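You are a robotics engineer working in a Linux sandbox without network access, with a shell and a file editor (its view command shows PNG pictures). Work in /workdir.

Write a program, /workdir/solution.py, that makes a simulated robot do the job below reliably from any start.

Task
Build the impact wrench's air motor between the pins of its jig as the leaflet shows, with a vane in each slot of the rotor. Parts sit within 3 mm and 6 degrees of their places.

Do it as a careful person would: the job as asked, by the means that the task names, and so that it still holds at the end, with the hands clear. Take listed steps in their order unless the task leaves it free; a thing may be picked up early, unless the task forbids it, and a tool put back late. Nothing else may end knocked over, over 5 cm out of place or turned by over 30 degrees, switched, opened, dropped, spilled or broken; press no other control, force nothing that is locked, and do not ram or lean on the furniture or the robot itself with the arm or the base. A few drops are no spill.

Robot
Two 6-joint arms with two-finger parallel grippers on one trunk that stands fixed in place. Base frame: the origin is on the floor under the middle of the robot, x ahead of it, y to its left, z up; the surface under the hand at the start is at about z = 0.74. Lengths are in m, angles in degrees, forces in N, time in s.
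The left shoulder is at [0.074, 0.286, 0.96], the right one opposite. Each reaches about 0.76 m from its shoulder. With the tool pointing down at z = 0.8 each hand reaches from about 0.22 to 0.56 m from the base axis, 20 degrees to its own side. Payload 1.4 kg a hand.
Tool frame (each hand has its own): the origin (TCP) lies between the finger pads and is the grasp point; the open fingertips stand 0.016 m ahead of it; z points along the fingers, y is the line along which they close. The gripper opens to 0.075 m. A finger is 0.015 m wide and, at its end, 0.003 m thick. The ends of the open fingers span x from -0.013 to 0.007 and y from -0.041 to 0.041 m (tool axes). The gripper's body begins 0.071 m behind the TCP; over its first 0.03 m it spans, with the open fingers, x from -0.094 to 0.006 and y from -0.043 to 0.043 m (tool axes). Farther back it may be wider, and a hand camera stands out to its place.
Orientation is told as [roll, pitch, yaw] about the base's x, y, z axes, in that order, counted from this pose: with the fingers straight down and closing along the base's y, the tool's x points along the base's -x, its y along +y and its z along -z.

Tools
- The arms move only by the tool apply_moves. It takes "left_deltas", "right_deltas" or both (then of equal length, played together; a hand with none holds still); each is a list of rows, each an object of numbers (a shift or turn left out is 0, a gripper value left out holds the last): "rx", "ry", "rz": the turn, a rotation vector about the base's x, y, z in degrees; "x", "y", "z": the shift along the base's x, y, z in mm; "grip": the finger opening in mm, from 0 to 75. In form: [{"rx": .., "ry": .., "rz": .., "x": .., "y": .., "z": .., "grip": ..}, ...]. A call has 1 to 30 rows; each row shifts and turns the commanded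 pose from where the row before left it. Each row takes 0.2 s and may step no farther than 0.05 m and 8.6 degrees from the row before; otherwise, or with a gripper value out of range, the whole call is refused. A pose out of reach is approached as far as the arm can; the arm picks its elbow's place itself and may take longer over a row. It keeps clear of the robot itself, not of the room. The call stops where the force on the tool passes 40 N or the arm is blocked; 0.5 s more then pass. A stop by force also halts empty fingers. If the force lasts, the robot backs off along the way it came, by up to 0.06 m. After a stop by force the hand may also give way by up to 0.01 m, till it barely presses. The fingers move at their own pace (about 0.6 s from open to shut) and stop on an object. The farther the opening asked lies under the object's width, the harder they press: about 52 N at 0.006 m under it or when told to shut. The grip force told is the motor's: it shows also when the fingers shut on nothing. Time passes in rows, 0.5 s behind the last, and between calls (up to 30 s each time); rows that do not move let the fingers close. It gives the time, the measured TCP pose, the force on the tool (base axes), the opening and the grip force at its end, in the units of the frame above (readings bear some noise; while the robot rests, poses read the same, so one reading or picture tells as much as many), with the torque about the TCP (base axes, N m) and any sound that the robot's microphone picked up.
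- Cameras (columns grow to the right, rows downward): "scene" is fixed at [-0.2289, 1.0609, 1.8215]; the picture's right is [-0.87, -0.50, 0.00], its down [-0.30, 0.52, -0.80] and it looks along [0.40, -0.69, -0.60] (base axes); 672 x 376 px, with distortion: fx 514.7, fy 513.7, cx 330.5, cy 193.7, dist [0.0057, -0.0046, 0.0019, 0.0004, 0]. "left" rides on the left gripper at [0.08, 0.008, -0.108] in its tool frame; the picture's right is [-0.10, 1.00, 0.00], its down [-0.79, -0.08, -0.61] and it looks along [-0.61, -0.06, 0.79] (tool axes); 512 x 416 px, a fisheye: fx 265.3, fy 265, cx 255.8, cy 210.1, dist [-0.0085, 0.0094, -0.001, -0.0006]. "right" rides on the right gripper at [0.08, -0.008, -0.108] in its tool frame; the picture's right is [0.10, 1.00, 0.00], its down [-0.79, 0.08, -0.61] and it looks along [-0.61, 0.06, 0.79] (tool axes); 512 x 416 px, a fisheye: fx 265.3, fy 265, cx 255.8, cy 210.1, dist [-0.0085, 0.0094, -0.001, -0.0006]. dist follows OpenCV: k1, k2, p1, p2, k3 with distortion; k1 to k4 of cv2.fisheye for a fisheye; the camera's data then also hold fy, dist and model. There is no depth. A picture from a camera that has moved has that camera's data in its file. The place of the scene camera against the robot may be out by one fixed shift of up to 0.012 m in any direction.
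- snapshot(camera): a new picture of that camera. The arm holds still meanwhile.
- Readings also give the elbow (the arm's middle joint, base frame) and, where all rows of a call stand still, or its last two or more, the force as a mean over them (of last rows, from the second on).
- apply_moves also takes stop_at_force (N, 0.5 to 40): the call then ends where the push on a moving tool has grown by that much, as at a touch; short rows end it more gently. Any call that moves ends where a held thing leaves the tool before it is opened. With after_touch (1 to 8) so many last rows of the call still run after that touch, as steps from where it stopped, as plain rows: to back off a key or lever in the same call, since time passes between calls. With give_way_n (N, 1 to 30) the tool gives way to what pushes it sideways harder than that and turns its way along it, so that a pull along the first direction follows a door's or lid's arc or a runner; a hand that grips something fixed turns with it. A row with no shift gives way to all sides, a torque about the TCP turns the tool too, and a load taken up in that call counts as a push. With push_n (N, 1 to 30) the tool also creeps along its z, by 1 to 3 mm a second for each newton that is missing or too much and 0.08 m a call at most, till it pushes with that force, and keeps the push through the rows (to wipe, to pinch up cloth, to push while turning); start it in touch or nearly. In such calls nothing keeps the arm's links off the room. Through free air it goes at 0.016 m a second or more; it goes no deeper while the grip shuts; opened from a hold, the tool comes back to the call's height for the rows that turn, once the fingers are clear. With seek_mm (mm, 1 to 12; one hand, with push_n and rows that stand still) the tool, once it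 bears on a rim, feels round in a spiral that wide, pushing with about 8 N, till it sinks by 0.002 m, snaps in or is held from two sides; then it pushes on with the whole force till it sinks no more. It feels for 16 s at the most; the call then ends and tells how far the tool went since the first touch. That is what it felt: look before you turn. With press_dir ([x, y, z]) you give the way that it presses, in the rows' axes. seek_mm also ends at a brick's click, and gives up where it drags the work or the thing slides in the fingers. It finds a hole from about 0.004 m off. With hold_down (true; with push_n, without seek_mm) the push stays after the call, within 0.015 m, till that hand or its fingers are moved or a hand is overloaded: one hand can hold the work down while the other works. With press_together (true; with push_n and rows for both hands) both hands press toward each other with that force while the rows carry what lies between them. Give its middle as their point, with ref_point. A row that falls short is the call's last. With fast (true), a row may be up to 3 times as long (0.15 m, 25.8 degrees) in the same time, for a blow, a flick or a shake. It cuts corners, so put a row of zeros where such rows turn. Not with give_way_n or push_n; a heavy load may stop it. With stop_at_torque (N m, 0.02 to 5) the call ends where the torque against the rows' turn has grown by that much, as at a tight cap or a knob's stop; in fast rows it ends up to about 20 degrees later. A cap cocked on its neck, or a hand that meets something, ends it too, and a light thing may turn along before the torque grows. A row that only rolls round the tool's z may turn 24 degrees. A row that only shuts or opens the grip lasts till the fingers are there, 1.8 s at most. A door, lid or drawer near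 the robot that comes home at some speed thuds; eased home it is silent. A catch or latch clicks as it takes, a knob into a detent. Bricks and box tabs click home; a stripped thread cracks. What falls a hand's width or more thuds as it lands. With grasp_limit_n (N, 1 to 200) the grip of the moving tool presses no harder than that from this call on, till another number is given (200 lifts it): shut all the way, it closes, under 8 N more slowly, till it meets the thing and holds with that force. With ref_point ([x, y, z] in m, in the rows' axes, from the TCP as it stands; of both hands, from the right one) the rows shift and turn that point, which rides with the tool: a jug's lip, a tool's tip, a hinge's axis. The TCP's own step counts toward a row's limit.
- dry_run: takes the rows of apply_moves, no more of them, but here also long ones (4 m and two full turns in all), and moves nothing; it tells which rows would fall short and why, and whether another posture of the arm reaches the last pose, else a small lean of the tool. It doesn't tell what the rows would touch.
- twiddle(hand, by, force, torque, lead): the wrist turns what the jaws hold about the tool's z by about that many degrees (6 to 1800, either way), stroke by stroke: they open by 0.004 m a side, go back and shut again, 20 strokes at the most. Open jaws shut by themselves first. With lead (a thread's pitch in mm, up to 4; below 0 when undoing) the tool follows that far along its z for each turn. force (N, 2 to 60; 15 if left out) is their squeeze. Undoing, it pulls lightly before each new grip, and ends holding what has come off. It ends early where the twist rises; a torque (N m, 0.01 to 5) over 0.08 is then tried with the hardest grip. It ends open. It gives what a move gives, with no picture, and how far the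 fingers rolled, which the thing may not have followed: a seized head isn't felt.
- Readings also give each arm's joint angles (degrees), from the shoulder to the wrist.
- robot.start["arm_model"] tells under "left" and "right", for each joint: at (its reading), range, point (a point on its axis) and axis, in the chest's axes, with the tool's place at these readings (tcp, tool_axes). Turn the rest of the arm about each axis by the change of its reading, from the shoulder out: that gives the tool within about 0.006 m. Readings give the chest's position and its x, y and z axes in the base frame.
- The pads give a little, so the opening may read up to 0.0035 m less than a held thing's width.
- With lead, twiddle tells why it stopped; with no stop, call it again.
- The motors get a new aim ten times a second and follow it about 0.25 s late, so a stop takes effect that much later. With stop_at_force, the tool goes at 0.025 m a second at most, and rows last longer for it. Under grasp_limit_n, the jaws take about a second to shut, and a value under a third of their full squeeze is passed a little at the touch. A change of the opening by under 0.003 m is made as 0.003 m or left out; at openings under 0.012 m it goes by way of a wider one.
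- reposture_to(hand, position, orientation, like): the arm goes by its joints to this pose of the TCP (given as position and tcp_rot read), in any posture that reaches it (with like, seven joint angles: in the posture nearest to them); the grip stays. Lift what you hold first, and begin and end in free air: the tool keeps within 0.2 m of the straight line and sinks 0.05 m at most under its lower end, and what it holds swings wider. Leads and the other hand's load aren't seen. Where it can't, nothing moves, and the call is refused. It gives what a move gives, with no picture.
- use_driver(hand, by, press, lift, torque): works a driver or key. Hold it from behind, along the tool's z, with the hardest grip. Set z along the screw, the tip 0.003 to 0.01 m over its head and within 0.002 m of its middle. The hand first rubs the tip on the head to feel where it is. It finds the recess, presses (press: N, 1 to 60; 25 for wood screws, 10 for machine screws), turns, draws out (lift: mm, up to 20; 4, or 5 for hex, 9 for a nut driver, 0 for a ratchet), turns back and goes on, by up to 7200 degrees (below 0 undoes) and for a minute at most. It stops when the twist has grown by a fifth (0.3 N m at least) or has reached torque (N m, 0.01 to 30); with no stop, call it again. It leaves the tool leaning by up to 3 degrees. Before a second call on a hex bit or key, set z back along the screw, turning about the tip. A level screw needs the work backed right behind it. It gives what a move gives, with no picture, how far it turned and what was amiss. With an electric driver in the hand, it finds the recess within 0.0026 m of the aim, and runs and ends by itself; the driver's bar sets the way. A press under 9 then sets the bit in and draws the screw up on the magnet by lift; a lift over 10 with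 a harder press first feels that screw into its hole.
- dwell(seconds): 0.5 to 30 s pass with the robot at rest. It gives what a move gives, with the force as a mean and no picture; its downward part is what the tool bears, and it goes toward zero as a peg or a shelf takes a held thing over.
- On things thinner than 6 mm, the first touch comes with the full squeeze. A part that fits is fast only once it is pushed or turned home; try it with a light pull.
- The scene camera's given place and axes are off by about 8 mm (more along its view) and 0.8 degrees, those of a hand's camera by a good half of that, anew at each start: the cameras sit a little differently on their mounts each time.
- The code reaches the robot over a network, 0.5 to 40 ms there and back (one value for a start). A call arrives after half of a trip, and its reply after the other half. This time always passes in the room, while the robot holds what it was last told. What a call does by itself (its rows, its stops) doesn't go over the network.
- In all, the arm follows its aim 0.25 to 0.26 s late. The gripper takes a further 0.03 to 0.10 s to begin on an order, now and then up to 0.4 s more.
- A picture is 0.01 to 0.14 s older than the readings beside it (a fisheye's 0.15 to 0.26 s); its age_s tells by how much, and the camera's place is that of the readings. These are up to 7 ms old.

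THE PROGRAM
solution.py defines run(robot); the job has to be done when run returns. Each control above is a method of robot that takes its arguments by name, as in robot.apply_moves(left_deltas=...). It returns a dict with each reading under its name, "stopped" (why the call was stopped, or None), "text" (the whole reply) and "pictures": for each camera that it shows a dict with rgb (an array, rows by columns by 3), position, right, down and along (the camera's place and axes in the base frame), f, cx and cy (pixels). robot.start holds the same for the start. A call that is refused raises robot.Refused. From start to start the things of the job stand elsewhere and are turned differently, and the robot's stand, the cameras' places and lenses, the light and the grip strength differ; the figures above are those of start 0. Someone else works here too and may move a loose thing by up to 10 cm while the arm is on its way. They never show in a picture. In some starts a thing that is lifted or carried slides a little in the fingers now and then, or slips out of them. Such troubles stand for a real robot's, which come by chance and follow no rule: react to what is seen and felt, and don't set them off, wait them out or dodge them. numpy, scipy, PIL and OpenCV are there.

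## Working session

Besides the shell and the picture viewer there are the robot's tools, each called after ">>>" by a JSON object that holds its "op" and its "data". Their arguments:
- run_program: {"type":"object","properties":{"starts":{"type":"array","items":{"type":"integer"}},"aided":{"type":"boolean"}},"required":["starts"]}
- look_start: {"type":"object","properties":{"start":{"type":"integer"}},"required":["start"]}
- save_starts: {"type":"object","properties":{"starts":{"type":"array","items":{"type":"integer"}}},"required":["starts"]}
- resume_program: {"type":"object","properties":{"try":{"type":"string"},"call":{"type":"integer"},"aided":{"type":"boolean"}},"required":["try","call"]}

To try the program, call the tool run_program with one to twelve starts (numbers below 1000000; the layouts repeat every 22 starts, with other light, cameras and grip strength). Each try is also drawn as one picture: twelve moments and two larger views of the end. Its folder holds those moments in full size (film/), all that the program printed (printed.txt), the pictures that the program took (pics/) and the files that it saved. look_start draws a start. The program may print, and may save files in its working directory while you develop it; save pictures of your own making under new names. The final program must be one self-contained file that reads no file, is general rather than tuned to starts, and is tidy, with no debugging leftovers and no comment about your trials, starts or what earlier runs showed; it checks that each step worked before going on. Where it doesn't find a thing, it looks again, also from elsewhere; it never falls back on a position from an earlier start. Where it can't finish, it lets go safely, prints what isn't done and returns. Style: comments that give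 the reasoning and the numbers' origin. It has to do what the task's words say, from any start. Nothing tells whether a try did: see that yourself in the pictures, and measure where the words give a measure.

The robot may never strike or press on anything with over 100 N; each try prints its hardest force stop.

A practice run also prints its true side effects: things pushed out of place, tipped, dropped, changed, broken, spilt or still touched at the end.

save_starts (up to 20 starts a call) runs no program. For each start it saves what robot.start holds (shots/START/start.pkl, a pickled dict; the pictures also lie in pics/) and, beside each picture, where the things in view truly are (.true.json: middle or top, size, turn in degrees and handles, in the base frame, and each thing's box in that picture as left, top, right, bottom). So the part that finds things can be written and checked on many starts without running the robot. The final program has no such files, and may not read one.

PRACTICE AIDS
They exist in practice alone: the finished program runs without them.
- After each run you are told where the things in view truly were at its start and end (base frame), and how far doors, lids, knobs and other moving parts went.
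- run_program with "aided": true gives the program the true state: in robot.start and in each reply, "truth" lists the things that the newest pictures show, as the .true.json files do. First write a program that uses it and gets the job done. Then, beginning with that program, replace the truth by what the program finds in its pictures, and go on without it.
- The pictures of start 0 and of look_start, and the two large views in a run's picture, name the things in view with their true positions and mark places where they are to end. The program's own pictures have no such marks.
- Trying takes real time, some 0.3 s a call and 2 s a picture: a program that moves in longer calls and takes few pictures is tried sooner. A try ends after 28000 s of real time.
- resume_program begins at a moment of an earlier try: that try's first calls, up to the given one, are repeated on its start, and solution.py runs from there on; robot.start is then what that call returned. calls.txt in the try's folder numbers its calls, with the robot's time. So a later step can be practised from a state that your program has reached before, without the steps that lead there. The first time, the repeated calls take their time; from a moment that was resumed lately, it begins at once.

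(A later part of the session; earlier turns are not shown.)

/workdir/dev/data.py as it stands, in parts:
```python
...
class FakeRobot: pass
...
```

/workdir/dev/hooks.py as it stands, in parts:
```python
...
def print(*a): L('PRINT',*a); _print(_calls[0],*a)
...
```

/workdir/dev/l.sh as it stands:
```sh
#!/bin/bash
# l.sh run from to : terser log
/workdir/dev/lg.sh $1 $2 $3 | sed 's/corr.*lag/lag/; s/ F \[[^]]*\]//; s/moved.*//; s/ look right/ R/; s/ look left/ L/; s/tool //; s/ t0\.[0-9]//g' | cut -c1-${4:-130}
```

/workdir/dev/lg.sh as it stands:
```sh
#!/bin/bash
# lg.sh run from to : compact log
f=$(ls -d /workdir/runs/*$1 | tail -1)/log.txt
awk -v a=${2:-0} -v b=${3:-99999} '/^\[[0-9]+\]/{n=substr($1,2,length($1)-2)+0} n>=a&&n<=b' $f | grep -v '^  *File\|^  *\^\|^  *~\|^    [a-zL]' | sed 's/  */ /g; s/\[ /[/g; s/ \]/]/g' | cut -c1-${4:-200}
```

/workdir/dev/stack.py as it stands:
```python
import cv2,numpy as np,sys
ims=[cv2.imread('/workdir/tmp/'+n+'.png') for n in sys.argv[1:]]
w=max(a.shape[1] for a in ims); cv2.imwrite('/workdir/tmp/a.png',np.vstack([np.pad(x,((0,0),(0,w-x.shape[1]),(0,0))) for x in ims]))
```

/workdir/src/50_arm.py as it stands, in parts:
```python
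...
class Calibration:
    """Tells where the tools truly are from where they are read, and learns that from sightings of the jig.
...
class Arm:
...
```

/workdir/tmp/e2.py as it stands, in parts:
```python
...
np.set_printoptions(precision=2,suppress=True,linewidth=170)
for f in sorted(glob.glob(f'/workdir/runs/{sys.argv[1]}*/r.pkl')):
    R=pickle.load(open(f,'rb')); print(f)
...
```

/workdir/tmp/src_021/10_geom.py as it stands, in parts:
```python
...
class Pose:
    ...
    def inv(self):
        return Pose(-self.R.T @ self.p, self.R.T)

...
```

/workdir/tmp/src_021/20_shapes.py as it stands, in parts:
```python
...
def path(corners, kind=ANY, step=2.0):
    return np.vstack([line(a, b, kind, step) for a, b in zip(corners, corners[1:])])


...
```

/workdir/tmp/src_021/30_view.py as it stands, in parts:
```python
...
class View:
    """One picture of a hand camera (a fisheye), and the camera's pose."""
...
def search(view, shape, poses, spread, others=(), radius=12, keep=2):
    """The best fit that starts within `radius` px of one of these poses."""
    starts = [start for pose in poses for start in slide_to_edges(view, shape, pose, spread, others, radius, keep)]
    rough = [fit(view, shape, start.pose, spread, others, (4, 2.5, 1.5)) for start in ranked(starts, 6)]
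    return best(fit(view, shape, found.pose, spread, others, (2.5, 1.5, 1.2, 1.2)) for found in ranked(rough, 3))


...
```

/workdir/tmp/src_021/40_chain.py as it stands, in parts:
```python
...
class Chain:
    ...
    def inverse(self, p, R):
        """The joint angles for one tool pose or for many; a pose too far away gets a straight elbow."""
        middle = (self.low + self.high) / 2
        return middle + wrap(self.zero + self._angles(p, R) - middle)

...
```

```bash
cd /workdir && cat > tmp/j1.py <<'E'
import sys; A0=sys.argv[1:]; sys.argv=sys.argv[:1]+['x']; __name__='x'
exec(open('/workdir/dev/show.py').read())
np.set_printoptions(precision=1)
st=pickle.load(open('/workdir/shots/0/start.pkl','rb')); rb=FakeRobot(); rb.start=st; cal=Calibration()
A={h:Arm(rb,h,cal) for h in('left','right')}
print(A['left'].chain.low,A['left'].chain.high)
for a in A0:
  run,ns=a.split(':'); V=pickle.load(open(glob.glob(f'/workdir/runs/*{run}/views.pkl')[-1],'rb'))
  for n in map(int,ns.split(',')):
    r=V[n]; a=A[r['side']]; v=View(r['pic']); rd=v.told@a.told_mount.inv()
    j=a.chain.inverse(rd.p,rd.R); print(run,n,r['side'],j,rd.p)
E
python tmp/j1.py 022_start124:66,85,88,103,107 022_start102:82,100,128; echo; dev/l.sh 022_start117 150 175; echo; dev/l.sh 022_start103 280 320; sed -n '85,89p;108p' runs/022_start124/calls.txt | cut -c1-250
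```

```text
[-173.  -88.   30.  -88. -178. -118.] [148. 118. 175.  88.  -2. 118.]
022_start124 66 left [-30.2  69.6  43.4  43.7 -84.2  14.3] [551.4   6.7 773.4]
022_start124 85 left [ -38.1   70.2   22.7   71.  -124.9  -58.4] [539.1   6.2 867.5]
022_start124 88 left [ -38.2   72.3   21.    69.5 -126.2  -59.6] [546.8   2.3 859.1]
022_start124 103 left [ -37.    70.6   21.7   74.7 -122.9  -64. ] [534.   14.5 864.6]
022_start124 107 left [ -37.7   70.    20.6   77.  -123.9  -64.4] [528.3  13.8 874.6]
022_start102 82 left [ -38.6   74.3   13.8   77.1 -125.9  -61. ] [535.4   4.9 870.3]
022_start102 100 left [ -38.1   72.7   18.7   72.5 -125.7  -60.2] [542.5   5.7 863.8]
022_start102 128 left [ -38.2   72.3   19.7   72.3 -125.9  -61. ] [541.4   5.8 862.7]

[151] R - [84.4 -148.5 31.5] lag [1. -0.1 1.] open 59.5 
[151] see rotor True 0.69/201 [70.1 -148.8 15.6] y160.0 t61.6 
[153] >> set_down [-136.1 -27.1 17.9] y-123.7 t90.0
[156] grip 0.64/213 [-0.1 -0.1 0.2 -0.5 0.5 0.1]
[156] R A [-131.2 -8.2 40.4] lag [-0.4 -0.4 1.4] open 35.5 held [-137.1 -27.3 32.8] y-123.2 t90.1
[157] >> let_go
[161] R A [-130.3 -8. 64.7] lag [-0.6 0. -1.3] open 45.6 
[161] see rotor True 0.67/222 [-136.5 -26.3 14.9] y-126.9 t89.5 
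[161] plan rotor left merit 50 pick yaw 73 lean -44 set yaw 19 lean 45 goal [0. 0. 28.] y180.0 0.1s
[161] >> close_on
[166] L A [-126.8 34.8 64.1] lag [-7. 4.1 10.4] open 34.1 
[166] see rotor True 0.60/197 [-138.4 -27.5 14.9] y-121.4 t92.0 
[169] L A [-116.1 29.2 40.] lag [-6.5 3.6 16.9] open 33.6 
[169] see rotor True 0.47/297 [-137.8 -29.4 15.9] y-125.7 t93.9 
[170] << TROUBLE close_on the left arm fell short
[170] PRINT the left arm fell short; looking again
[170] STEP ['rotor'] 8 doubt
[173] PRINT the left arm fell short; looking again
[173] STEP ['rotor'] 8 doubt

[284] R - [-95.4 -188.6 76.9] lag [-0.6 -0.5 0.6] open 24.1 
[284] see rack True 0.70/282 [-40.5 -138.8 -1.3] y-78.7 t1.2 
[287] R - [-95.5 -185.9 58.2] lag [-0.8 -0.5 1.8] open 24.1 
[287] see rack True 0.69/291 [-40.7 -138. -1.5] y-78.6 t1.2 
[290] R - [-95. -186.2 44.8] lag [-0.4 -1.4 -0.1] open 24.1 
[290] see rack True 0.68/292 [-39.8 -140.1 -1.3] y-78.8 t1.1 
[293] R - [-95. -184.9 48.] lag [-0.8 0.5 0.6] open 24.1 
[293] see rack True 0.67/294 [-40.1 -139.2 -1.6] y-78.7 t1.2 
[298] grip 0.73/57 [-0.9 -0. -2.4 -0.2 0. -0.]
[298] R A [1.6 0.6 141.] lag [-12.7 -8.6 0.4] open 1.8 held [1.8 0.5 97.] y31.2
[298] >> enter [7.5 13. 40.] y60.0
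[298] >> align [7.5 13. 43.] y60.0
[301] grip 0.63/44 [0. -0. 0. -0.1 0. -0.]
[301] R A [8.4 7.2 119.5] lag [-12. -9.2 5.8] open 1.8 held [9.8 7.2 75.5] y32.1 t1.1
[301] see_seated rotor True 0.82/157 [-0.7 -0.2 28.] y-29.1 
[301] miss [-2.3 1. 4.5 -0.6 -0.8 1.2]
[304] grip 0.66/27 [-0. 0.1 -0. -0. 0. -0.]
[304] R A [10.5 8.4 117.] lag [-15.1 -10.7 6.8] open 1.8 held [11.5 8.7 73.] y31.1
[304] see_seated rotor True 0.84/148 [-1.1 -0.4 28.] y-30.2 
[304] miss [0.4 1.7 2.1 -0.1 -0.6 1.3]
[305] << TROUBLE align the right arm fell short
[305] << TROUBLE enter the right arm fell short
[308] grip 0.70/57 [-0.2 -0.1 -0.5 -0.2 0. -0.]
[308] R A [-0.9 0.1 143.] lag [-7. -5.3 8.2] open 1.8 held [0.3 0.8 99.5] y30.2 t1.3
[308] >> enter [7.5 13. 40.] y60.0
[308] >> align [7.5 13. 43.] y60.0
[311] grip 0.64/32 [-0. -0. 0. -0. 0. -0.]
[311] R A [6.3 3.6 120.8] lag [-11.6 -9.7 14.6] open 1.8 held [8. 3.6 77.4] y30.5 t1.4
[311] see_seated rotor True 0.83/146 [-1. -0.6 27.9] y-31.2 
[311] miss [-5.1 -0.6 6.4 -0.6 -1.3 1.7]
[312] << TROUBLE align the right arm fell short
[312] << TROUBLE enter the right arm fell short
[315] grip 0.66/57 [0. -0.1 0.1 -0.1 0. -0.]
[315] R A [4. 2.4 145.9] lag [-11.4 -9.1 0.2] open 1.8 held [5.6 2.5 102.3] y28.9 t1.2
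[315] >> enter [7.5 13. 40.] y60.0
[315] >> align [7.5 13. 43.] y60.0
[316] << TROUBLE align the right arm fell short
[316] << TROUBLE enter the right arm fell short
[316] PRINT the right arm fell short; looking again
[316] STEP ['vane'] 7 doubt
[318] >> set_down [-148. -200. 0.1] y-78.7 t1.2
85 138.6 s snapshot
86 140.5 s apply_moves
87 141.5 s dwell
88 141.6 s snapshot
89 144.0 s apply_moves
108 165.7 s apply_moves
```

```bash
cd /workdir && cat > dev/tr.py <<'E'
# tr.py run : changes of the truth between pictures (things at rest or held), compact
import pickle,sys,glob,numpy as np
for run in sys.argv[1].split(','):
    T=pickle.load(open(glob.glob(f'/workdir/runs/*{run}/truth.pkl')[-1],'rb')); lo,hi=(int(x) for x in sys.argv[2:4]) if len(sys.argv)>3 else (0,1e9)
    last={}; seen=set(); print(run)
    for n,ts in T.items():
        out=[]
        for t in ts:
            if t[0]=='vane':
                if not any(np.abs(np.subtract(t[1:4],s)).max()<3 for s in seen):
                    seen.add(t[1:4]); out.append(t)
            elif t[0] not in last or np.abs(np.subtract(t[1:],last[t[0]][1:])).max()>2: last[t[0]]=t; out.append(t)
        if out and lo<=n<=hi: print(n,*[' '.join(map(str,t))+';' for t in out])
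E
python dev/tr.py 022_start103 25 110; dev/l.sh 022_start103 26 31; dev/l.sh 022_start103 498 530;  python dev/tr.py 022_start103 495 540
```

```text
022_start103
31 black 460 98 746 -105 0;
[26] find leaflet True [100.3 -0. 0.] y-0.1 cpu 7
[26] find rack True [-40.3 -139.5 -0.4] y-78.7 t1.2 cpu 8
[26] find bronze end plate True [-99.8 10.6 0.8] y15.8 cpu 9
[26] find black end plate True [-88.1 130. 0.6] y69.7 cpu 10
[26] find cylinder True [36.6 144.6 -1.5] y121.3 cpu 12
[26] find rotor True [8. -128.5 16.8] y-18.8 cpu 13
[26] STEP ['black end plate'] 10 
[26] plan black end plate left merit 55 pick yaw -68 lean 20 set yaw -48 lean 20 goal [0. 0. 16.] y90.0 0.7s
[26] >> close_on
[31] L A [-89.8 135.4 56.1] lag [0.8 -0.1 0.3] open 74.9 
[31] see black end plate False 0.12/143 [-85.9 126.1 2.3] y69.8 
[31] << TROUBLE close_on the black end plate is not where it was
[31] PRINT the black end plate is not where it was; looking again
[31] STEP ['black end plate'] 10 doubt
[500] find leaflet True [98. 0. 0.] y-0.6 cpu 80
[500] find rack True [-40.6 -140. 3.] y-79.0 cpu 81
[500] find bronze end plate True [-98.8 10.2 1.6] y15.6 cpu 83
[500] STEP ['vane'] 7 
[500] plan vane right merit 71 pick yaw 101 lean 20 set yaw 30 lean 20 goal [10.8 6. 53.] y-150.0 5.6s
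[500] plan rotor right merit 59 pick yaw 81 lean 20 set yaw 90 lean 20 goal [0.1 -0.2 28.] y-30.0 0.3s
[500] >> close_on
[504] R A [-7.8 -9.4 115.6] lag [-5.2 -4.6 -2.9] open 34.6 
[504] see_seated rotor True 0.78/158 [0.5 -0.2 28.1] y-38.2 
[507] R A [2.1 -0.3 94.5] lag [-3.7 -2.6 -1.3] open 34.6 
[507] see_seated rotor True 0.74/155 [0.3 -0.1 28.] y-39.3 
[510] R A [-1.1 -3.8 97.6] lag [-4.8 -3.1 -2.7] open 34.6 
[510] see_seated rotor True 0.73/176 [0.8 -0.3 28.2] y-38.0 
[513] R A [-0.2 -4.5 92.7] lag [-4.2 -3. -0.3] open 34.6 
[513] see_seated rotor True 0.72/173 [0.7 -0.2 28.1] y-38.5 
[516] R A [-1.4 -5. 88.6] lag [-5. -3.9 -1.9] open 34.6 
[516] see_seated rotor True 0.73/140 [0.4 0.1 28.] y-38.2 
[518] >> let_go
[522] R A [2.2 -4.4 97.2] lag [-2.6 -1.8 -24.4] open 19.4 
[522] see_seated rotor False 0.33/155 [3.5 4.6 29.] y-34.7 
[522] PRINT the rotor is not to be seen at its place; looking again
[522] STEP ['vane'] 7 doubt
[525] PRINT the right arm fell short; looking again
[525] STEP ['rotor'] 8 doubt
[530] L A [0.5 -1. 118.4] lag [0.3 -0.3 0.2] open 74.9 
[530] see_seated rotor False 0.39/176 [3.6 -2.4 28.7] y-36.5 
022_start103
522 rotor 504 7 804 -92 3;
527 rotor 501 5 804 -92 12;
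```

```bash
cd /workdir && dev/l.sh 022_start117 120 152 | grep -v 'find [lbc]\|find rack\|grip\|miss\|lower\|align'; dev/l.sh 022_start117 200 377 | grep -v 'find [lbc]\|find rack'; python dev/tr.py 022_start117 100 400; dev/l.sh 022_start117 20 60 | grep 'find rotor'
```

```text
[122] R A [-8.1 -7.8 129.3] lag [-2.8 -2.5 -2.9] open 53.5 held [-4.4 -2.9 92.6] y-90.0
[122] >> enter [0. 0. 84.5] y-90.0
[125] R A [-4.5 -5.3 123.7] lag [-3.4 -2.8 -3.4] open 53.5 held [-0.4 -0.2 87.1] y-90.0
[128] R A [-4.2 -5.3 113.7] lag [-3.7 -3.1 -4.] open 53.5 held [-0.3 -0.2 77.1] y-90.0
[128] >> seat [0. 0. 28.] y-90.0
[131] R A [-4. -5.1 65.1] lag [-4.1 -2.3 -2.8] open 53.5 held [-0.4 -0.3 28.5] y-90.7
[131] >> let_go
[135] R A [0. -3.1 101.4] lag [-0. -0.3 -1.8] open 63.6 
[135] see_seated cylinder True 0.72/243 [-0.3 -0.5 28.4] y-88.9 
[135] STEP ['rotor'] 8 
[135] plan rotor none 0.0s
[135] plan rotor right merit 102 pick yaw -3 lean 37 set yaw 72 lean 5 goal [-136.1 -27.1 17.9] y-123.7 t90.0 0.2s
[135] >> close_on
[139] R - [86.3 -144.8 76.2] lag [1.2 1.1 1.8] open 59.5 
[139] see rotor True 0.72/170 [72.6 -149. 13.5] y158.9 t59.9 
[142] R - [83.9 -148.9 40.9] lag [0.5 0.8 1.9] open 59.5 
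[142] see rotor True 0.71/199 [69.7 -146.1 15.] y160.3 t61.2 
[145] R - [80.3 -146.8 29.3] lag [-1.2 -0.2 -0.8] open 59.5 
[145] see rotor True 0.67/197 [69.9 -148.9 16.] y159.5 t61.7 
[148] R - [83.2 -148.9 35.3] lag [-0.4 -0.3 1.6] open 59.5 
[148] see rotor True 0.71/202 [70.6 -148.8 15.2] y159.9 t61.2 
[151] R - [84.4 -148.5 31.5] lag [1. -0.1 1.] open 59.5 
[151] see rotor True 0.69/201 [70.1 -148.8 15.6] y160.0 t61.6 
[211] R - [91.3 -181.1 119.2] lag [-0.7 -1.1 1.2] open 74.6 
[214] R A [94.5 -179. 121.6] lag [0.6 -0.4 1.9] open 74.6 
[217] R - [91.6 -179.7 117.3] lag [-0.4 0.3 -0.7] open 74.6 
[220] R - [87.4 -32.6 117.4] lag [-0.6 -0.6 -0.6] open 74.6 
[223] R A [87.8 -32.6 115.3] lag [-0.1 0.2 -1.2] open 74.6 
[227] L - [82.1 -26.8 113.5] lag [-6.1 5. -3.9] open 74.6 
[230] L - [81.2 20.6 117.3] lag [-4.8 4.7 -1.1] open 74.6 
[233] L A [77. 20.7 114.6] lag [-6.9 4.8 -4.8] open 74.6 
[237] R - [87.3 15.3 119.9] lag [1.3 -0.7 1.8] open 74.6 
[240] R A [-133.1 -14.8 117.7] lag [0.4 -0.2 -0.4] open 74.6 
[244] L A [-140.4 -11.2 118.] lag [-5.1 3.1 -0.2] open 74.6 
[248] R A [-135. -14.5 119.] lag [-1.1 -0.5 1.4] open 74.6 
[248] find rotor True [-136.7 -27.1 15.8] y-8.2 t89.9 cpu 64
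[248] STEP ['rotor'] 8 
[248] plan rotor left merit 45 pick yaw 72 lean -40 set yaw 20 lean 50 goal [0. 0. 28.] y-60.0 0.1s
[248] >> close_on
[253] L A [-122.9 34.8 52.6] lag [-5.2 4.3 -1.5] open 34.6 
[253] see rotor True 0.58/179 [-138.4 -28. 14.1] y-2.1 t92.2 
[256] L A [-116.6 28.3 31.2] lag [-4.4 4.6 -1.1] open 34.6 
[256] see rotor False 0.41/296 [-137. -27.1 17.4] y-6.9 t90.0 
[256] << TROUBLE close_on the rotor is not where it was
[256] PRINT the rotor is not where it was; looking again
[256] STEP ['rotor'] 8 doubt
[261] L A [-5.1 4.5 119.2] lag [-6.2 4.1 0.7] open 34.6 
[261] see_seated rotor False 0.26/55 [3.1 -3.3 28.8] y-2.1 
[265] R A [0.6 -2.9 119.1] lag [0.2 -0.7 0.7] open 74.6 
[265] see_seated rotor False 0.24/30 [-2.8 -2.9 27.2] y-2.1 
[295] R - [94.9 -166.5 117.4] lag [-1.1 -0.5 -0.6] open 74.6 
[298] R A [97.7 -164.9 120.4] lag [0.1 -0.5 1.3] open 74.6 
[301] R - [96.4 -166.4 118.2] lag [0.4 -0.4 0.2] open 74.6 
[304] R - [97.3 -135.4 118.4] lag [-0.7 0.6 0.4] open 74.6 
[307] R A [98.3 -134.5 120.2] lag [-0.5 0. 0.8] open 74.6 
[310] R - [98.2 -136.1 118.3] lag [0.2 -0.1 0.3] open 74.6 
[313] R - [92.9 -61.1 115.5] lag [-1.1 -1.1 -2.5] open 74.6 
[316] R A [94.6 -60.5 118.4] lag [0.2 0.6 1.2] open 74.6 
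[319] R - [93.7 -60.3 116.] lag [-0.3 -0.3 -2.] open 74.6 
[319] find rotor True [95. -97.5 16.5] y26.6 t93.3 cpu 97
[319] STEP ['rotor'] 8 
[319] plan rotor none 0.0s
[319] plan rotor none 0.0s
[319] PRINT no hand can bring the rotor to its place; looking again
[319] STEP ['rotor'] 8 doubt
[325] L A [-4.8 4.4 120.2] lag [-5.7 4.6 1.7] open 74.6 
[325] see_seated rotor False 0.27/82 [2.8 -2.5 28.7] y26.6 
[329] R A [-0.4 -3.1 117.5] lag [-0.7 -0.9 -0.7] open 74.6 
[329] see_seated rotor False 0.28/30 [-4.3 -0.5 27.5] y26.6 
[358] R A [-133.6 -12.9 117.] lag [0.8 0. 0.8] open 74.6 
[362] L A [-139.8 -9.4 119.6] lag [-4.8 5. 0.9] open 74.6 
[366] R A [-133.8 -15. 117.4] lag [-0.4 0.1 -0.2] open 74.6 
[366] find rotor True [-136.4 -27.1 15.6] y-9.1 t90.1 cpu 116
[366] STEP ['rotor'] 8 
[366] plan rotor left merit 45 pick yaw 72 lean -40 set yaw 21 lean 50 goal [0. 0. 28.] y-60.0 0.1s
[366] >> close_on
[371] L A [-124.3 32.1 52.4] lag [-5.7 3.4 -1.3] open 34.6 
[371] see rotor True 0.57/195 [-137.9 -27.1 14.1] y-1.5 t90.0 
[374] L A [-116.2 29. 33.] lag [-4.6 3.8 -1.1] open 34.6 
[374] see rotor False 0.38/297 [-140.2 -26.1 18.3] y9.8 t90.5 
[374] << TROUBLE close_on the rotor is not where it was
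[374] PRINT the rotor is not where it was; looking again
[377] PRINT not done: rotor, vane, vane, vane, vane, vane, vane, bronze end plate
[377] cpu 117
022_start117
122 cyl 547 3 852 -90 1;
125 cyl 551 5 847 -90 0;
128 cyl 551 5 837 -90 0;
131 cyl 551 5 788 -90 0;
156 rotor 422 2 774 -17 90;
161 rotor 423 2 758 -18 90;
[35] find rotor True [73.6 -145.4 11.7] y161.3 t58.3 cpu 22
```

```bash
cd /workdir && python dev/show.py 022_start117 3 420 151,253,256 Rotor && cp tmp/a.png tmp/b.png && python dev/show.py 022_start117 3 420 256,313,316 - nomarks && python dev/stack.py b a
```

```text
(no output)
```

View /workdir/tmp/a.png

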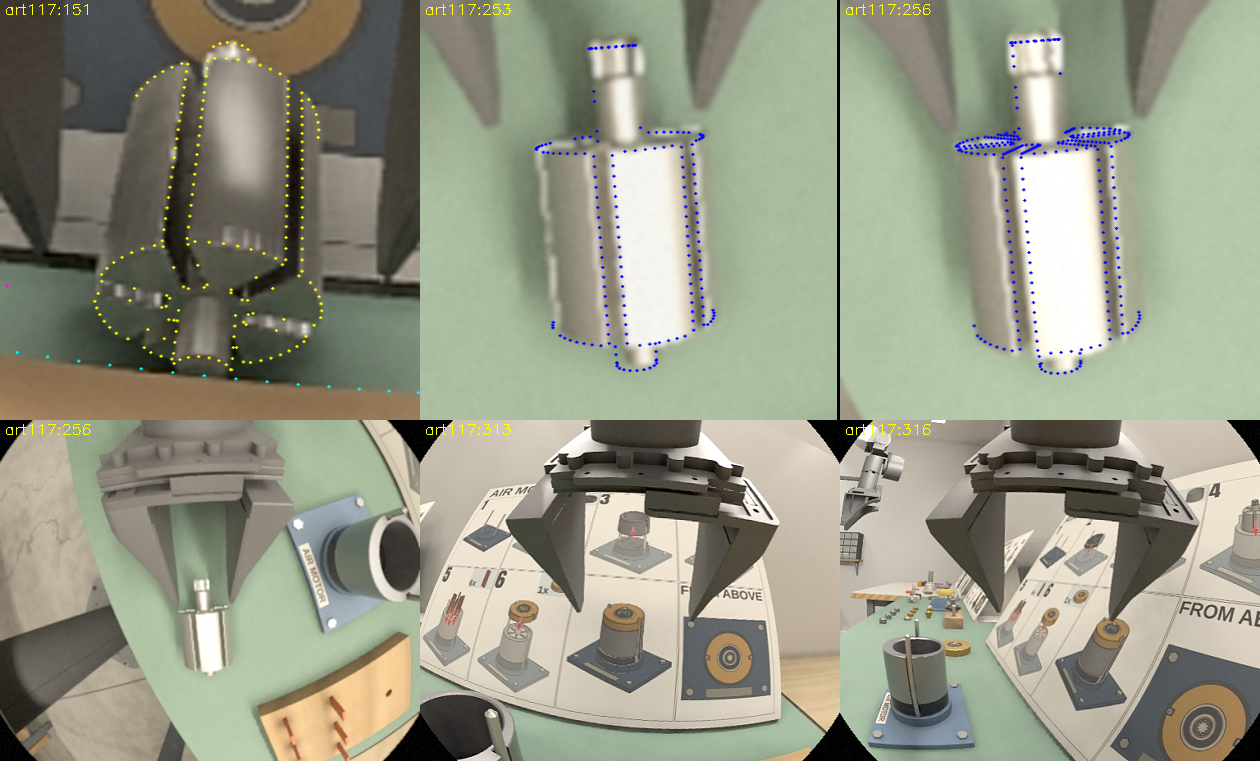

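```bash
cd /workdir && cat > dev/stat.py <<'E'
# stat.py prefix : per-run digest of troubles, slides, stops
import sys,glob,re,numpy as np,pickle,os
num=lambda s:[float(x) for x in re.findall(r'-?\d+\.?\d*',s)]
for d in sorted(glob.glob(f'/workdir/runs/{sys.argv[1]}*/')):
    if not os.path.exists(d+'log.txt'): continue
    Ls=open(d+'log.txt').read().split('\n'); ev=[]; first=True; low=[]; lowsee=[]; al=[]; lag=0; name=''
    for l in Ls:
        m=re.match(r'\[(\d+)\] +(.*)',l)
        if not m:
            if 'Error' in l: ev.append(l[:80])
            continue
        n,t=int(m[1]),m[2]
        if t.startswith('plan'): name=t.split()[1]
        if '>> close_on' in t: first=True
        if t.startswith('grip'):
            v=num(t); g=np.array(v[2:])
            if (np.abs(g[:3]).max()>(3.5 if first else 1.8) or np.abs(g[3:]).max()>(5 if first else 3.5)): ev.append(f'{n}:{name} slid{"1" if first else ""} {g.round().astype(int).tolist()}'.replace(', ',' '))
            if v[0]<.4 and (first or v[1]>80): ev.append(f'{n}:{name} gripscore {v[0]}/{v[1]:.0f}')
            first=False
        if t.startswith('<< lower') and num(t)[0]>3.5: low.append(n)
        if t.startswith('see') and 'True' in t:
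            s=float(re.search(r'True (\S+)/',t)[1])
            if s<.5: lowsee.append(f'{n}:{s}')
        if t.startswith('look'):
            g=np.abs(num(t.split('lag')[1].split('open')[0])); lag=max(lag,g[:2].max())
        if t.startswith('STOP') or t.startswith('PRINT') : ev.append(f'{n}:'+t.replace('PRINT ','').replace('; looking again','')[:110])
        if '<< TROUBLE enter' in t or '<< TROUBLE seat' in t: ev.append(f'{n}:(in) '+t[17:60])
    S=int(d.split('start')[-1][:-1])
    print(f'{S} L{S%22} lag {lag:.0f} cpu {Ls[-2].split()[-1]} high@{low} lowsee {" ".join(lowsee)}\n   ',' | '.join(ev[:int(sys.argv[2]) if len(sys.argv)>2 else 14]))
E
python dev/stat.py 022 7; for r in 120 101 104 108; do python dev/tr.py 022_start$r | grep -o 'vane [0-9]* -\?[0-9]* 78[0-9] -\?[0-9]* [0-9]*' | tail -8 | tr '\n' ';'; echo; done
```

```text
101 L13 lag 6 cpu 64 high@[] lowsee 503:0.44 506:0.48
    59:black slid [0 0 0 -7 0 -8] | 536:the air motor is built
102 L14 lag 19 cpu 81 high@[240, 244, 256, 260, 272] lowsee 
    100:(in) the hand doesn't bring the cylinder to its  | 107:(in) the left arm fell short | 128:(in) the hand doesn't bring the cylinder to its  | 128:the hand doesn't bring the cylinder to its place | 170:the leaflet is not to be found | 284:the cylinder is not to be seen at its place | 350:the cylinder is not where it was
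103 L15 lag 18 cpu 193 high@[168] lowsee 
    31:the black end plate is not where it was | 66:the leaflet is not to be found | 133:black slid [2 -1 -2 0 0 2] | 216:(in) the hand doesn't bring the rotor to its pla | 252:rotor slid [1 0 2 0 0 1] | 305:(in) the right arm fell short | 312:(in) the right arm fell short
104 L16 lag 4 cpu 79 high@[95, 99, 111, 115, 121, 126, 144, 148, 160, 164, 173, 178, 196] lowsee 
    126:(in) the cylinder doesn't go in | 178:(in) the cylinder doesn't go in | 190:cylinder slid [0 0 4 1 -3 4] | 650:the air motor is built
108 L20 lag 6 cpu 62 high@[] lowsee 530:0.49
    60:black slid [-2 0 3 0 -1 0] | 412:vane gripscore 0.26/60 | 526:bronze slid [-1 0 1 4 -1 9] | 533:the air motor is built
117 L7 lag 10 cpu 117 high@[] lowsee 169:0.47
    69:(in) the hand doesn't bring the black end plate  | 75:black slid [1 0 -1 -1 9 0] | 75:(in) the jig is not to be seen | 170:the left arm fell short | 173:the left arm fell short | 256:the rotor is not where it was | 319:no hand can bring the rotor to its place
120 L10 lag 4 cpu 73 high@[] lowsee 
    117:cylinder slid [0 0 1 4 1 8] | 549:the air motor is built
124 L14 lag 22 cpu 85 high@[349, 353, 405, 409, 424, 428] lowsee 
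    100:cylinder slid [0 0 2 2 -3 2] | 103:(in) the hand doesn't bring the cylinder to its  | 108:(in) the left arm fell short | 108:the left arm fell short | 150:the leaflet is not to be found | 229:(in) the hand doesn't bring the cylinder to its  | 242:(in) the left arm fell short
vane 515 -37 788 -151 0;vane 501 -30 788 -96 0;vane 511 -39 788 -154 0;vane 490 -38 788 -35 0;vane 489 -51 788 25 0;vane 500 -59 788 86 0;vane 513 -52 788 146 0;
vane 616 -37 788 31 0;vane 604 -29 788 75 0;vane 613 -41 788 20 0;vane 590 -39 788 146 0;vane 601 -32 788 86 0;vane 590 -52 788 -154 0;vane 601 -59 788 -94 0;vane 613 -52 788 -34 0;
vane 513 60 788 20 0;vane 512 47 788 -36 0;vane 502 69 788 85 0;vane 490 62 788 146 0;vane 490 48 788 -154 0;vane 501 41 788 -95 0;
vane 562 62 788 -150 0;vane 551 69 788 -95 0;vane 541 65 788 -45 0;vane 539 49 788 27 0;vane 540 62 788 -32 0;vane 562 50 788 -29 0;vane 551 42 788 86 0;
```

```bash
cd /workdir && python - <<'E'
import pickle,numpy as np
for S in (120,101,104,108):
    T=pickle.load(open(f'runs/022_start{S}/truth.pkl','rb'))
    n=[n for n,ts in T.items() if sum(t[0]=='vane' and abs(t[3]-788)<3 for t in ts)>=5][-1]; ts=T[n]
    r=[t for t in ts if t[0]=='rotor'][0]
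    print(S,n,r[4],[(round(float(np.hypot(t[1]-r[1],t[2]-r[2])),1),round(np.degrees(np.arctan2(t[2]-r[2],t[1]-r[1]))),(t[4]-r[4]+30)%60-30,t[5]) for t in ts if t[0]=='vane'])
E
dev/l.sh 022_start104 84 130 | grep -v '>>\|<<'; python dev/tr.py 022_start104 84 200; dev/l.sh 022_start101 50 66| grep -v '>>\|<<'; python dev/tr.py 022_start101 50 70
```

```text
120 548 -151 [(13.0, 90, -3, 0), (11.7, 31, 0, 0), (13.4, -153, -3, 0), (13.0, 148, -3, 0), (13.9, -30, -3, 0), (13.0, -90, -3, 0)]
101 535 -150 [(13.0, 90, -3, 0), (13.4, 27, 0, 0), (12.5, -151, -3, 0), (12.5, 151, -3, 0), (13.9, -30, -4, 0), (14.0, -90, -3, 0)]
104 649 89 [(13.4, 27, -3, 0), (12.5, -29, -1, 0), (13.0, 148, -3, 0), (14.0, 86, -3, 0), (13.4, -153, -3, 0), (14.0, -90, -3, 0)]
108 532 149 [(13.0, 32, -2, 0), (11.7, -31, 0, 0), (13.0, 148, -1, 0), (14.0, 90, -2, 0), (13.0, -90, -3, 0), (12.5, -151, -2, 0)]
[86] grip 0.60/258 [0. 0. -0. -0. -0. 0.]
[86] L A [-3.5 -4. 124.8] lag [-1.5 0.2 -1.8] open 53.2 held [-0.4 -1.1 87.9] y-89.7
[86] miss [1.1 -0.4 0.4 0. -0.1 0.3]
[89] grip 0.60/258 [-0. -0. 0. 0. -0. 0.]
[89] L A [-2.9 -4.4 126.3] lag [-1.3 -0.5 -0.3] open 53.2 held [0.3 -1.4 89.3] y-89.9
[89] miss [1.4 0.3 1.8 0.2 0.1 0.1]
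[92] grip 0.60/257 [-0. 0. -0. 0. -0. 0.]
[92] L A [-2.6 -3.3 125.7] lag [-0.9 0.2 -0.3] open 53.2 held [0.6 -0.4 88.7] y-90.2
[92] miss [0.4 0.6 1.2 0.1 0. -0.2]
[95] grip 0.60/253 [-0. 0. 0.1 -0.1 0. -0.1]
[95] L A [-3.4 -2.5 120.2] lag [-0.9 1.1 4.] open 53.2 held [-0. 0.4 83.2] y-89.8
[95] miss [-0.4 -0. 5.7 0.4 -0. 0.2]
[99] grip 0.58/255 [0. 0. -0.1 0. -0. 0.]
[99] L A [-3.4 -3.2 120.] lag [-0.7 0.9 3.6] open 53.2 held [0.2 0.1 83.1] y-89.5
[99] miss [-0.1 0.2 5.6 0.8 0.5 0.5]
[102] grip 0.61/258 [0.1 -0. -0. 0. 0. 0.2]
[102] L A [-4.4 -2.4 121.] lag [-1.8 0.8 -3.3] open 53.2 held [-1.3 0.5 84.1] y-90.1
[102] miss [-0.5 -1.3 -3.4 0. 0.1 -0.1]
[105] grip 0.61/258 [-0.1 0. 0.1 -0.1 -0.1 -0.3]
[105] L A [-2.1 -3.2 126.7] lag [-1.2 0.3 -1.5] open 53.2 held [1. 0. 89.7] y-89.7
[105] miss [-0. 1. 2.2 -0. 0.3 0.3]
[108] grip 0.61/258 [0. -0. -0.1 0. 0. 0.1]
[108] L A [-3.1 -3. 124.3] lag [-1.5 0.4 -2.6] open 53.2 held [-0.1 -0.1 87.3] y-90.3
[108] miss [0.1 -0.1 -0.2 -0.3 0. -0.3]
[111] grip 0.60/253 [0.1 -0. -0. 0. 0. 0.]
[111] L A [-3.4 -2.8 120.3] lag [-1.4 1.3 2.] open 53.2 held [0. 0.2 83.4] y-89.9
[111] miss [-0.2 0. 5.9 0.6 0.1 0.1]
[115] grip 0.58/256 [-0.1 -0. 0. -0. -0. -0.1]
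[115] L A [-3.6 -2.7 119.6] lag [-1.6 1.4 1.4] open 53.2 held [0.1 0.5 82.7] y-89.0 t1.1
[115] miss [-0.5 0.1 5.2 1. 0.3 1.]
[118] grip 0.60/258 [-0.1 0. 0.1 -0.1 -0. -0.1]
[118] L A [-3.6 -3.3 123.3] lag [-1.5 0.1 -3.6] open 53.2 held [-0.2 -0.3 86.3] y-89.9
[118] miss [0.3 -0.2 -1.2 0.2 -0. 0.1]
[121] grip 0.60/253 [0. 0. 0. -0. 0. 0.1]
[121] L A [-3.4 -3.4 120.2] lag [-1.6 0.7 0.8] open 53.2 held [0.1 -0.5 83.1] y-89.9
[121] miss [0.5 0.1 5.6 0.4 -0.1 0.1]
[126] grip 0.59/256 [0. 0. -0.1 0.1 -0. 0.]
[126] L A [-3.1 -3.1 120.] lag [-1. 1.7 0.8] open 53.2 held [0.3 0.3 83.1] y-89.5
[126] miss [-0.3 0.3 5.6 0.5 0.6 0.5]
[129] grip 0.64/258 [0. -0. -0.1 0. -0. 0.]
[129] L A [-4.3 -4.4 132.7] lag [0. 0.3 -1.2] open 53.2 held [-1.2 -1.2 95.8] y-89.9
022_start104
86 cyl 501 54 848 -92 1;
95 cyl 501 55 843 -92 1;
105 cyl 502 54 850 -92 1;
111 cyl 501 55 843 -92 1;
118 cyl 501 54 847 -92 1;
121 cyl 501 54 844 -92 1;
129 cyl 500 53 856 -92 1;
132 cyl 500 57 845 -92 1;
135 cyl 501 53 850 -92 1;
141 cyl 501 56 846 -92 1;
151 cyl 501 54 851 -92 1;
154 cyl 501 54 846 -92 1;
170 cyl 501 55 849 -92 1;
173 cyl 501 55 843 -92 1;
181 cyl 498 54 854 -92 1;
184 cyl 503 57 849 -93 1;
187 cyl 501 54 848 -92 1;
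190 cyl 501 55 845 -95 2;
193 cyl 502 55 847 -91 1;
196 cyl 501 55 843 -91 1;
200 cyl 501 55 839 -91 0;
[50] grip 0.75/160 [-0. -0. 0. -0.1 -0. -0.1]
[50] R A [-3.9 -4.4 102.7] lag [-4.3 -2.6 -5.3] open 53.2 held [0.3 0.2 85.2] y-89.8
[50] miss [-0.2 0.3 -2.3 -0.3 -0.2 0.2]
[53] grip 0.72/160 [0.1 0.1 -0.3 -0.1 0.1 -0.]
[53] R A [-3.7 -3.9 105.9] lag [-3.7 -2. -3.5] open 53.2 held [0.4 0.6 88.5] y-89.8
[53] miss [-0.6 0.4 1. -0. -0.1 0.2]
[56] grip 0.77/157 [0.1 -0. -0.1 0.2 0. 0.2]
[56] R A [-4.2 -4.7 96.3] lag [-4. -2.2 -2.] open 53.2 held [-0.2 -0.3 78.9] y-90.1
[56] miss [0.3 -0.2 1.4 -0.2 -0.2 -0.1]
[59] grip 0.57/137 [0.2 -0.5 -0.2 -7.1 -0.3 -8.2]
[59] R A [-2.9 -3.4 33.4] lag [-4.1 -1.5 -2.4] open 53.2 held [1.4 0.7 16.1] y-78.8
[59] miss [-0.7 1.4 0.1 0.2 0.5 11.2]
[63] R A [0.2 -2.5 69.2] lag [-0.2 0.5 -2.1] open 63.1 
[63] see_seated black end plate True 0.59/154 [0.2 0.1 15.9] y-89.8 
[63] STEP ['cylinder'] 9 
[63] plan cylinder right merit 57 pick yaw 30 lean 35 set yaw 42 lean 35 goal [0. 0. 28.] y-90.0 0.3s
022_start101
53 black 602 -44 834 89 1;
56 black 601 -45 824 89 1;
59 black 601 -45 762 89 1;
```

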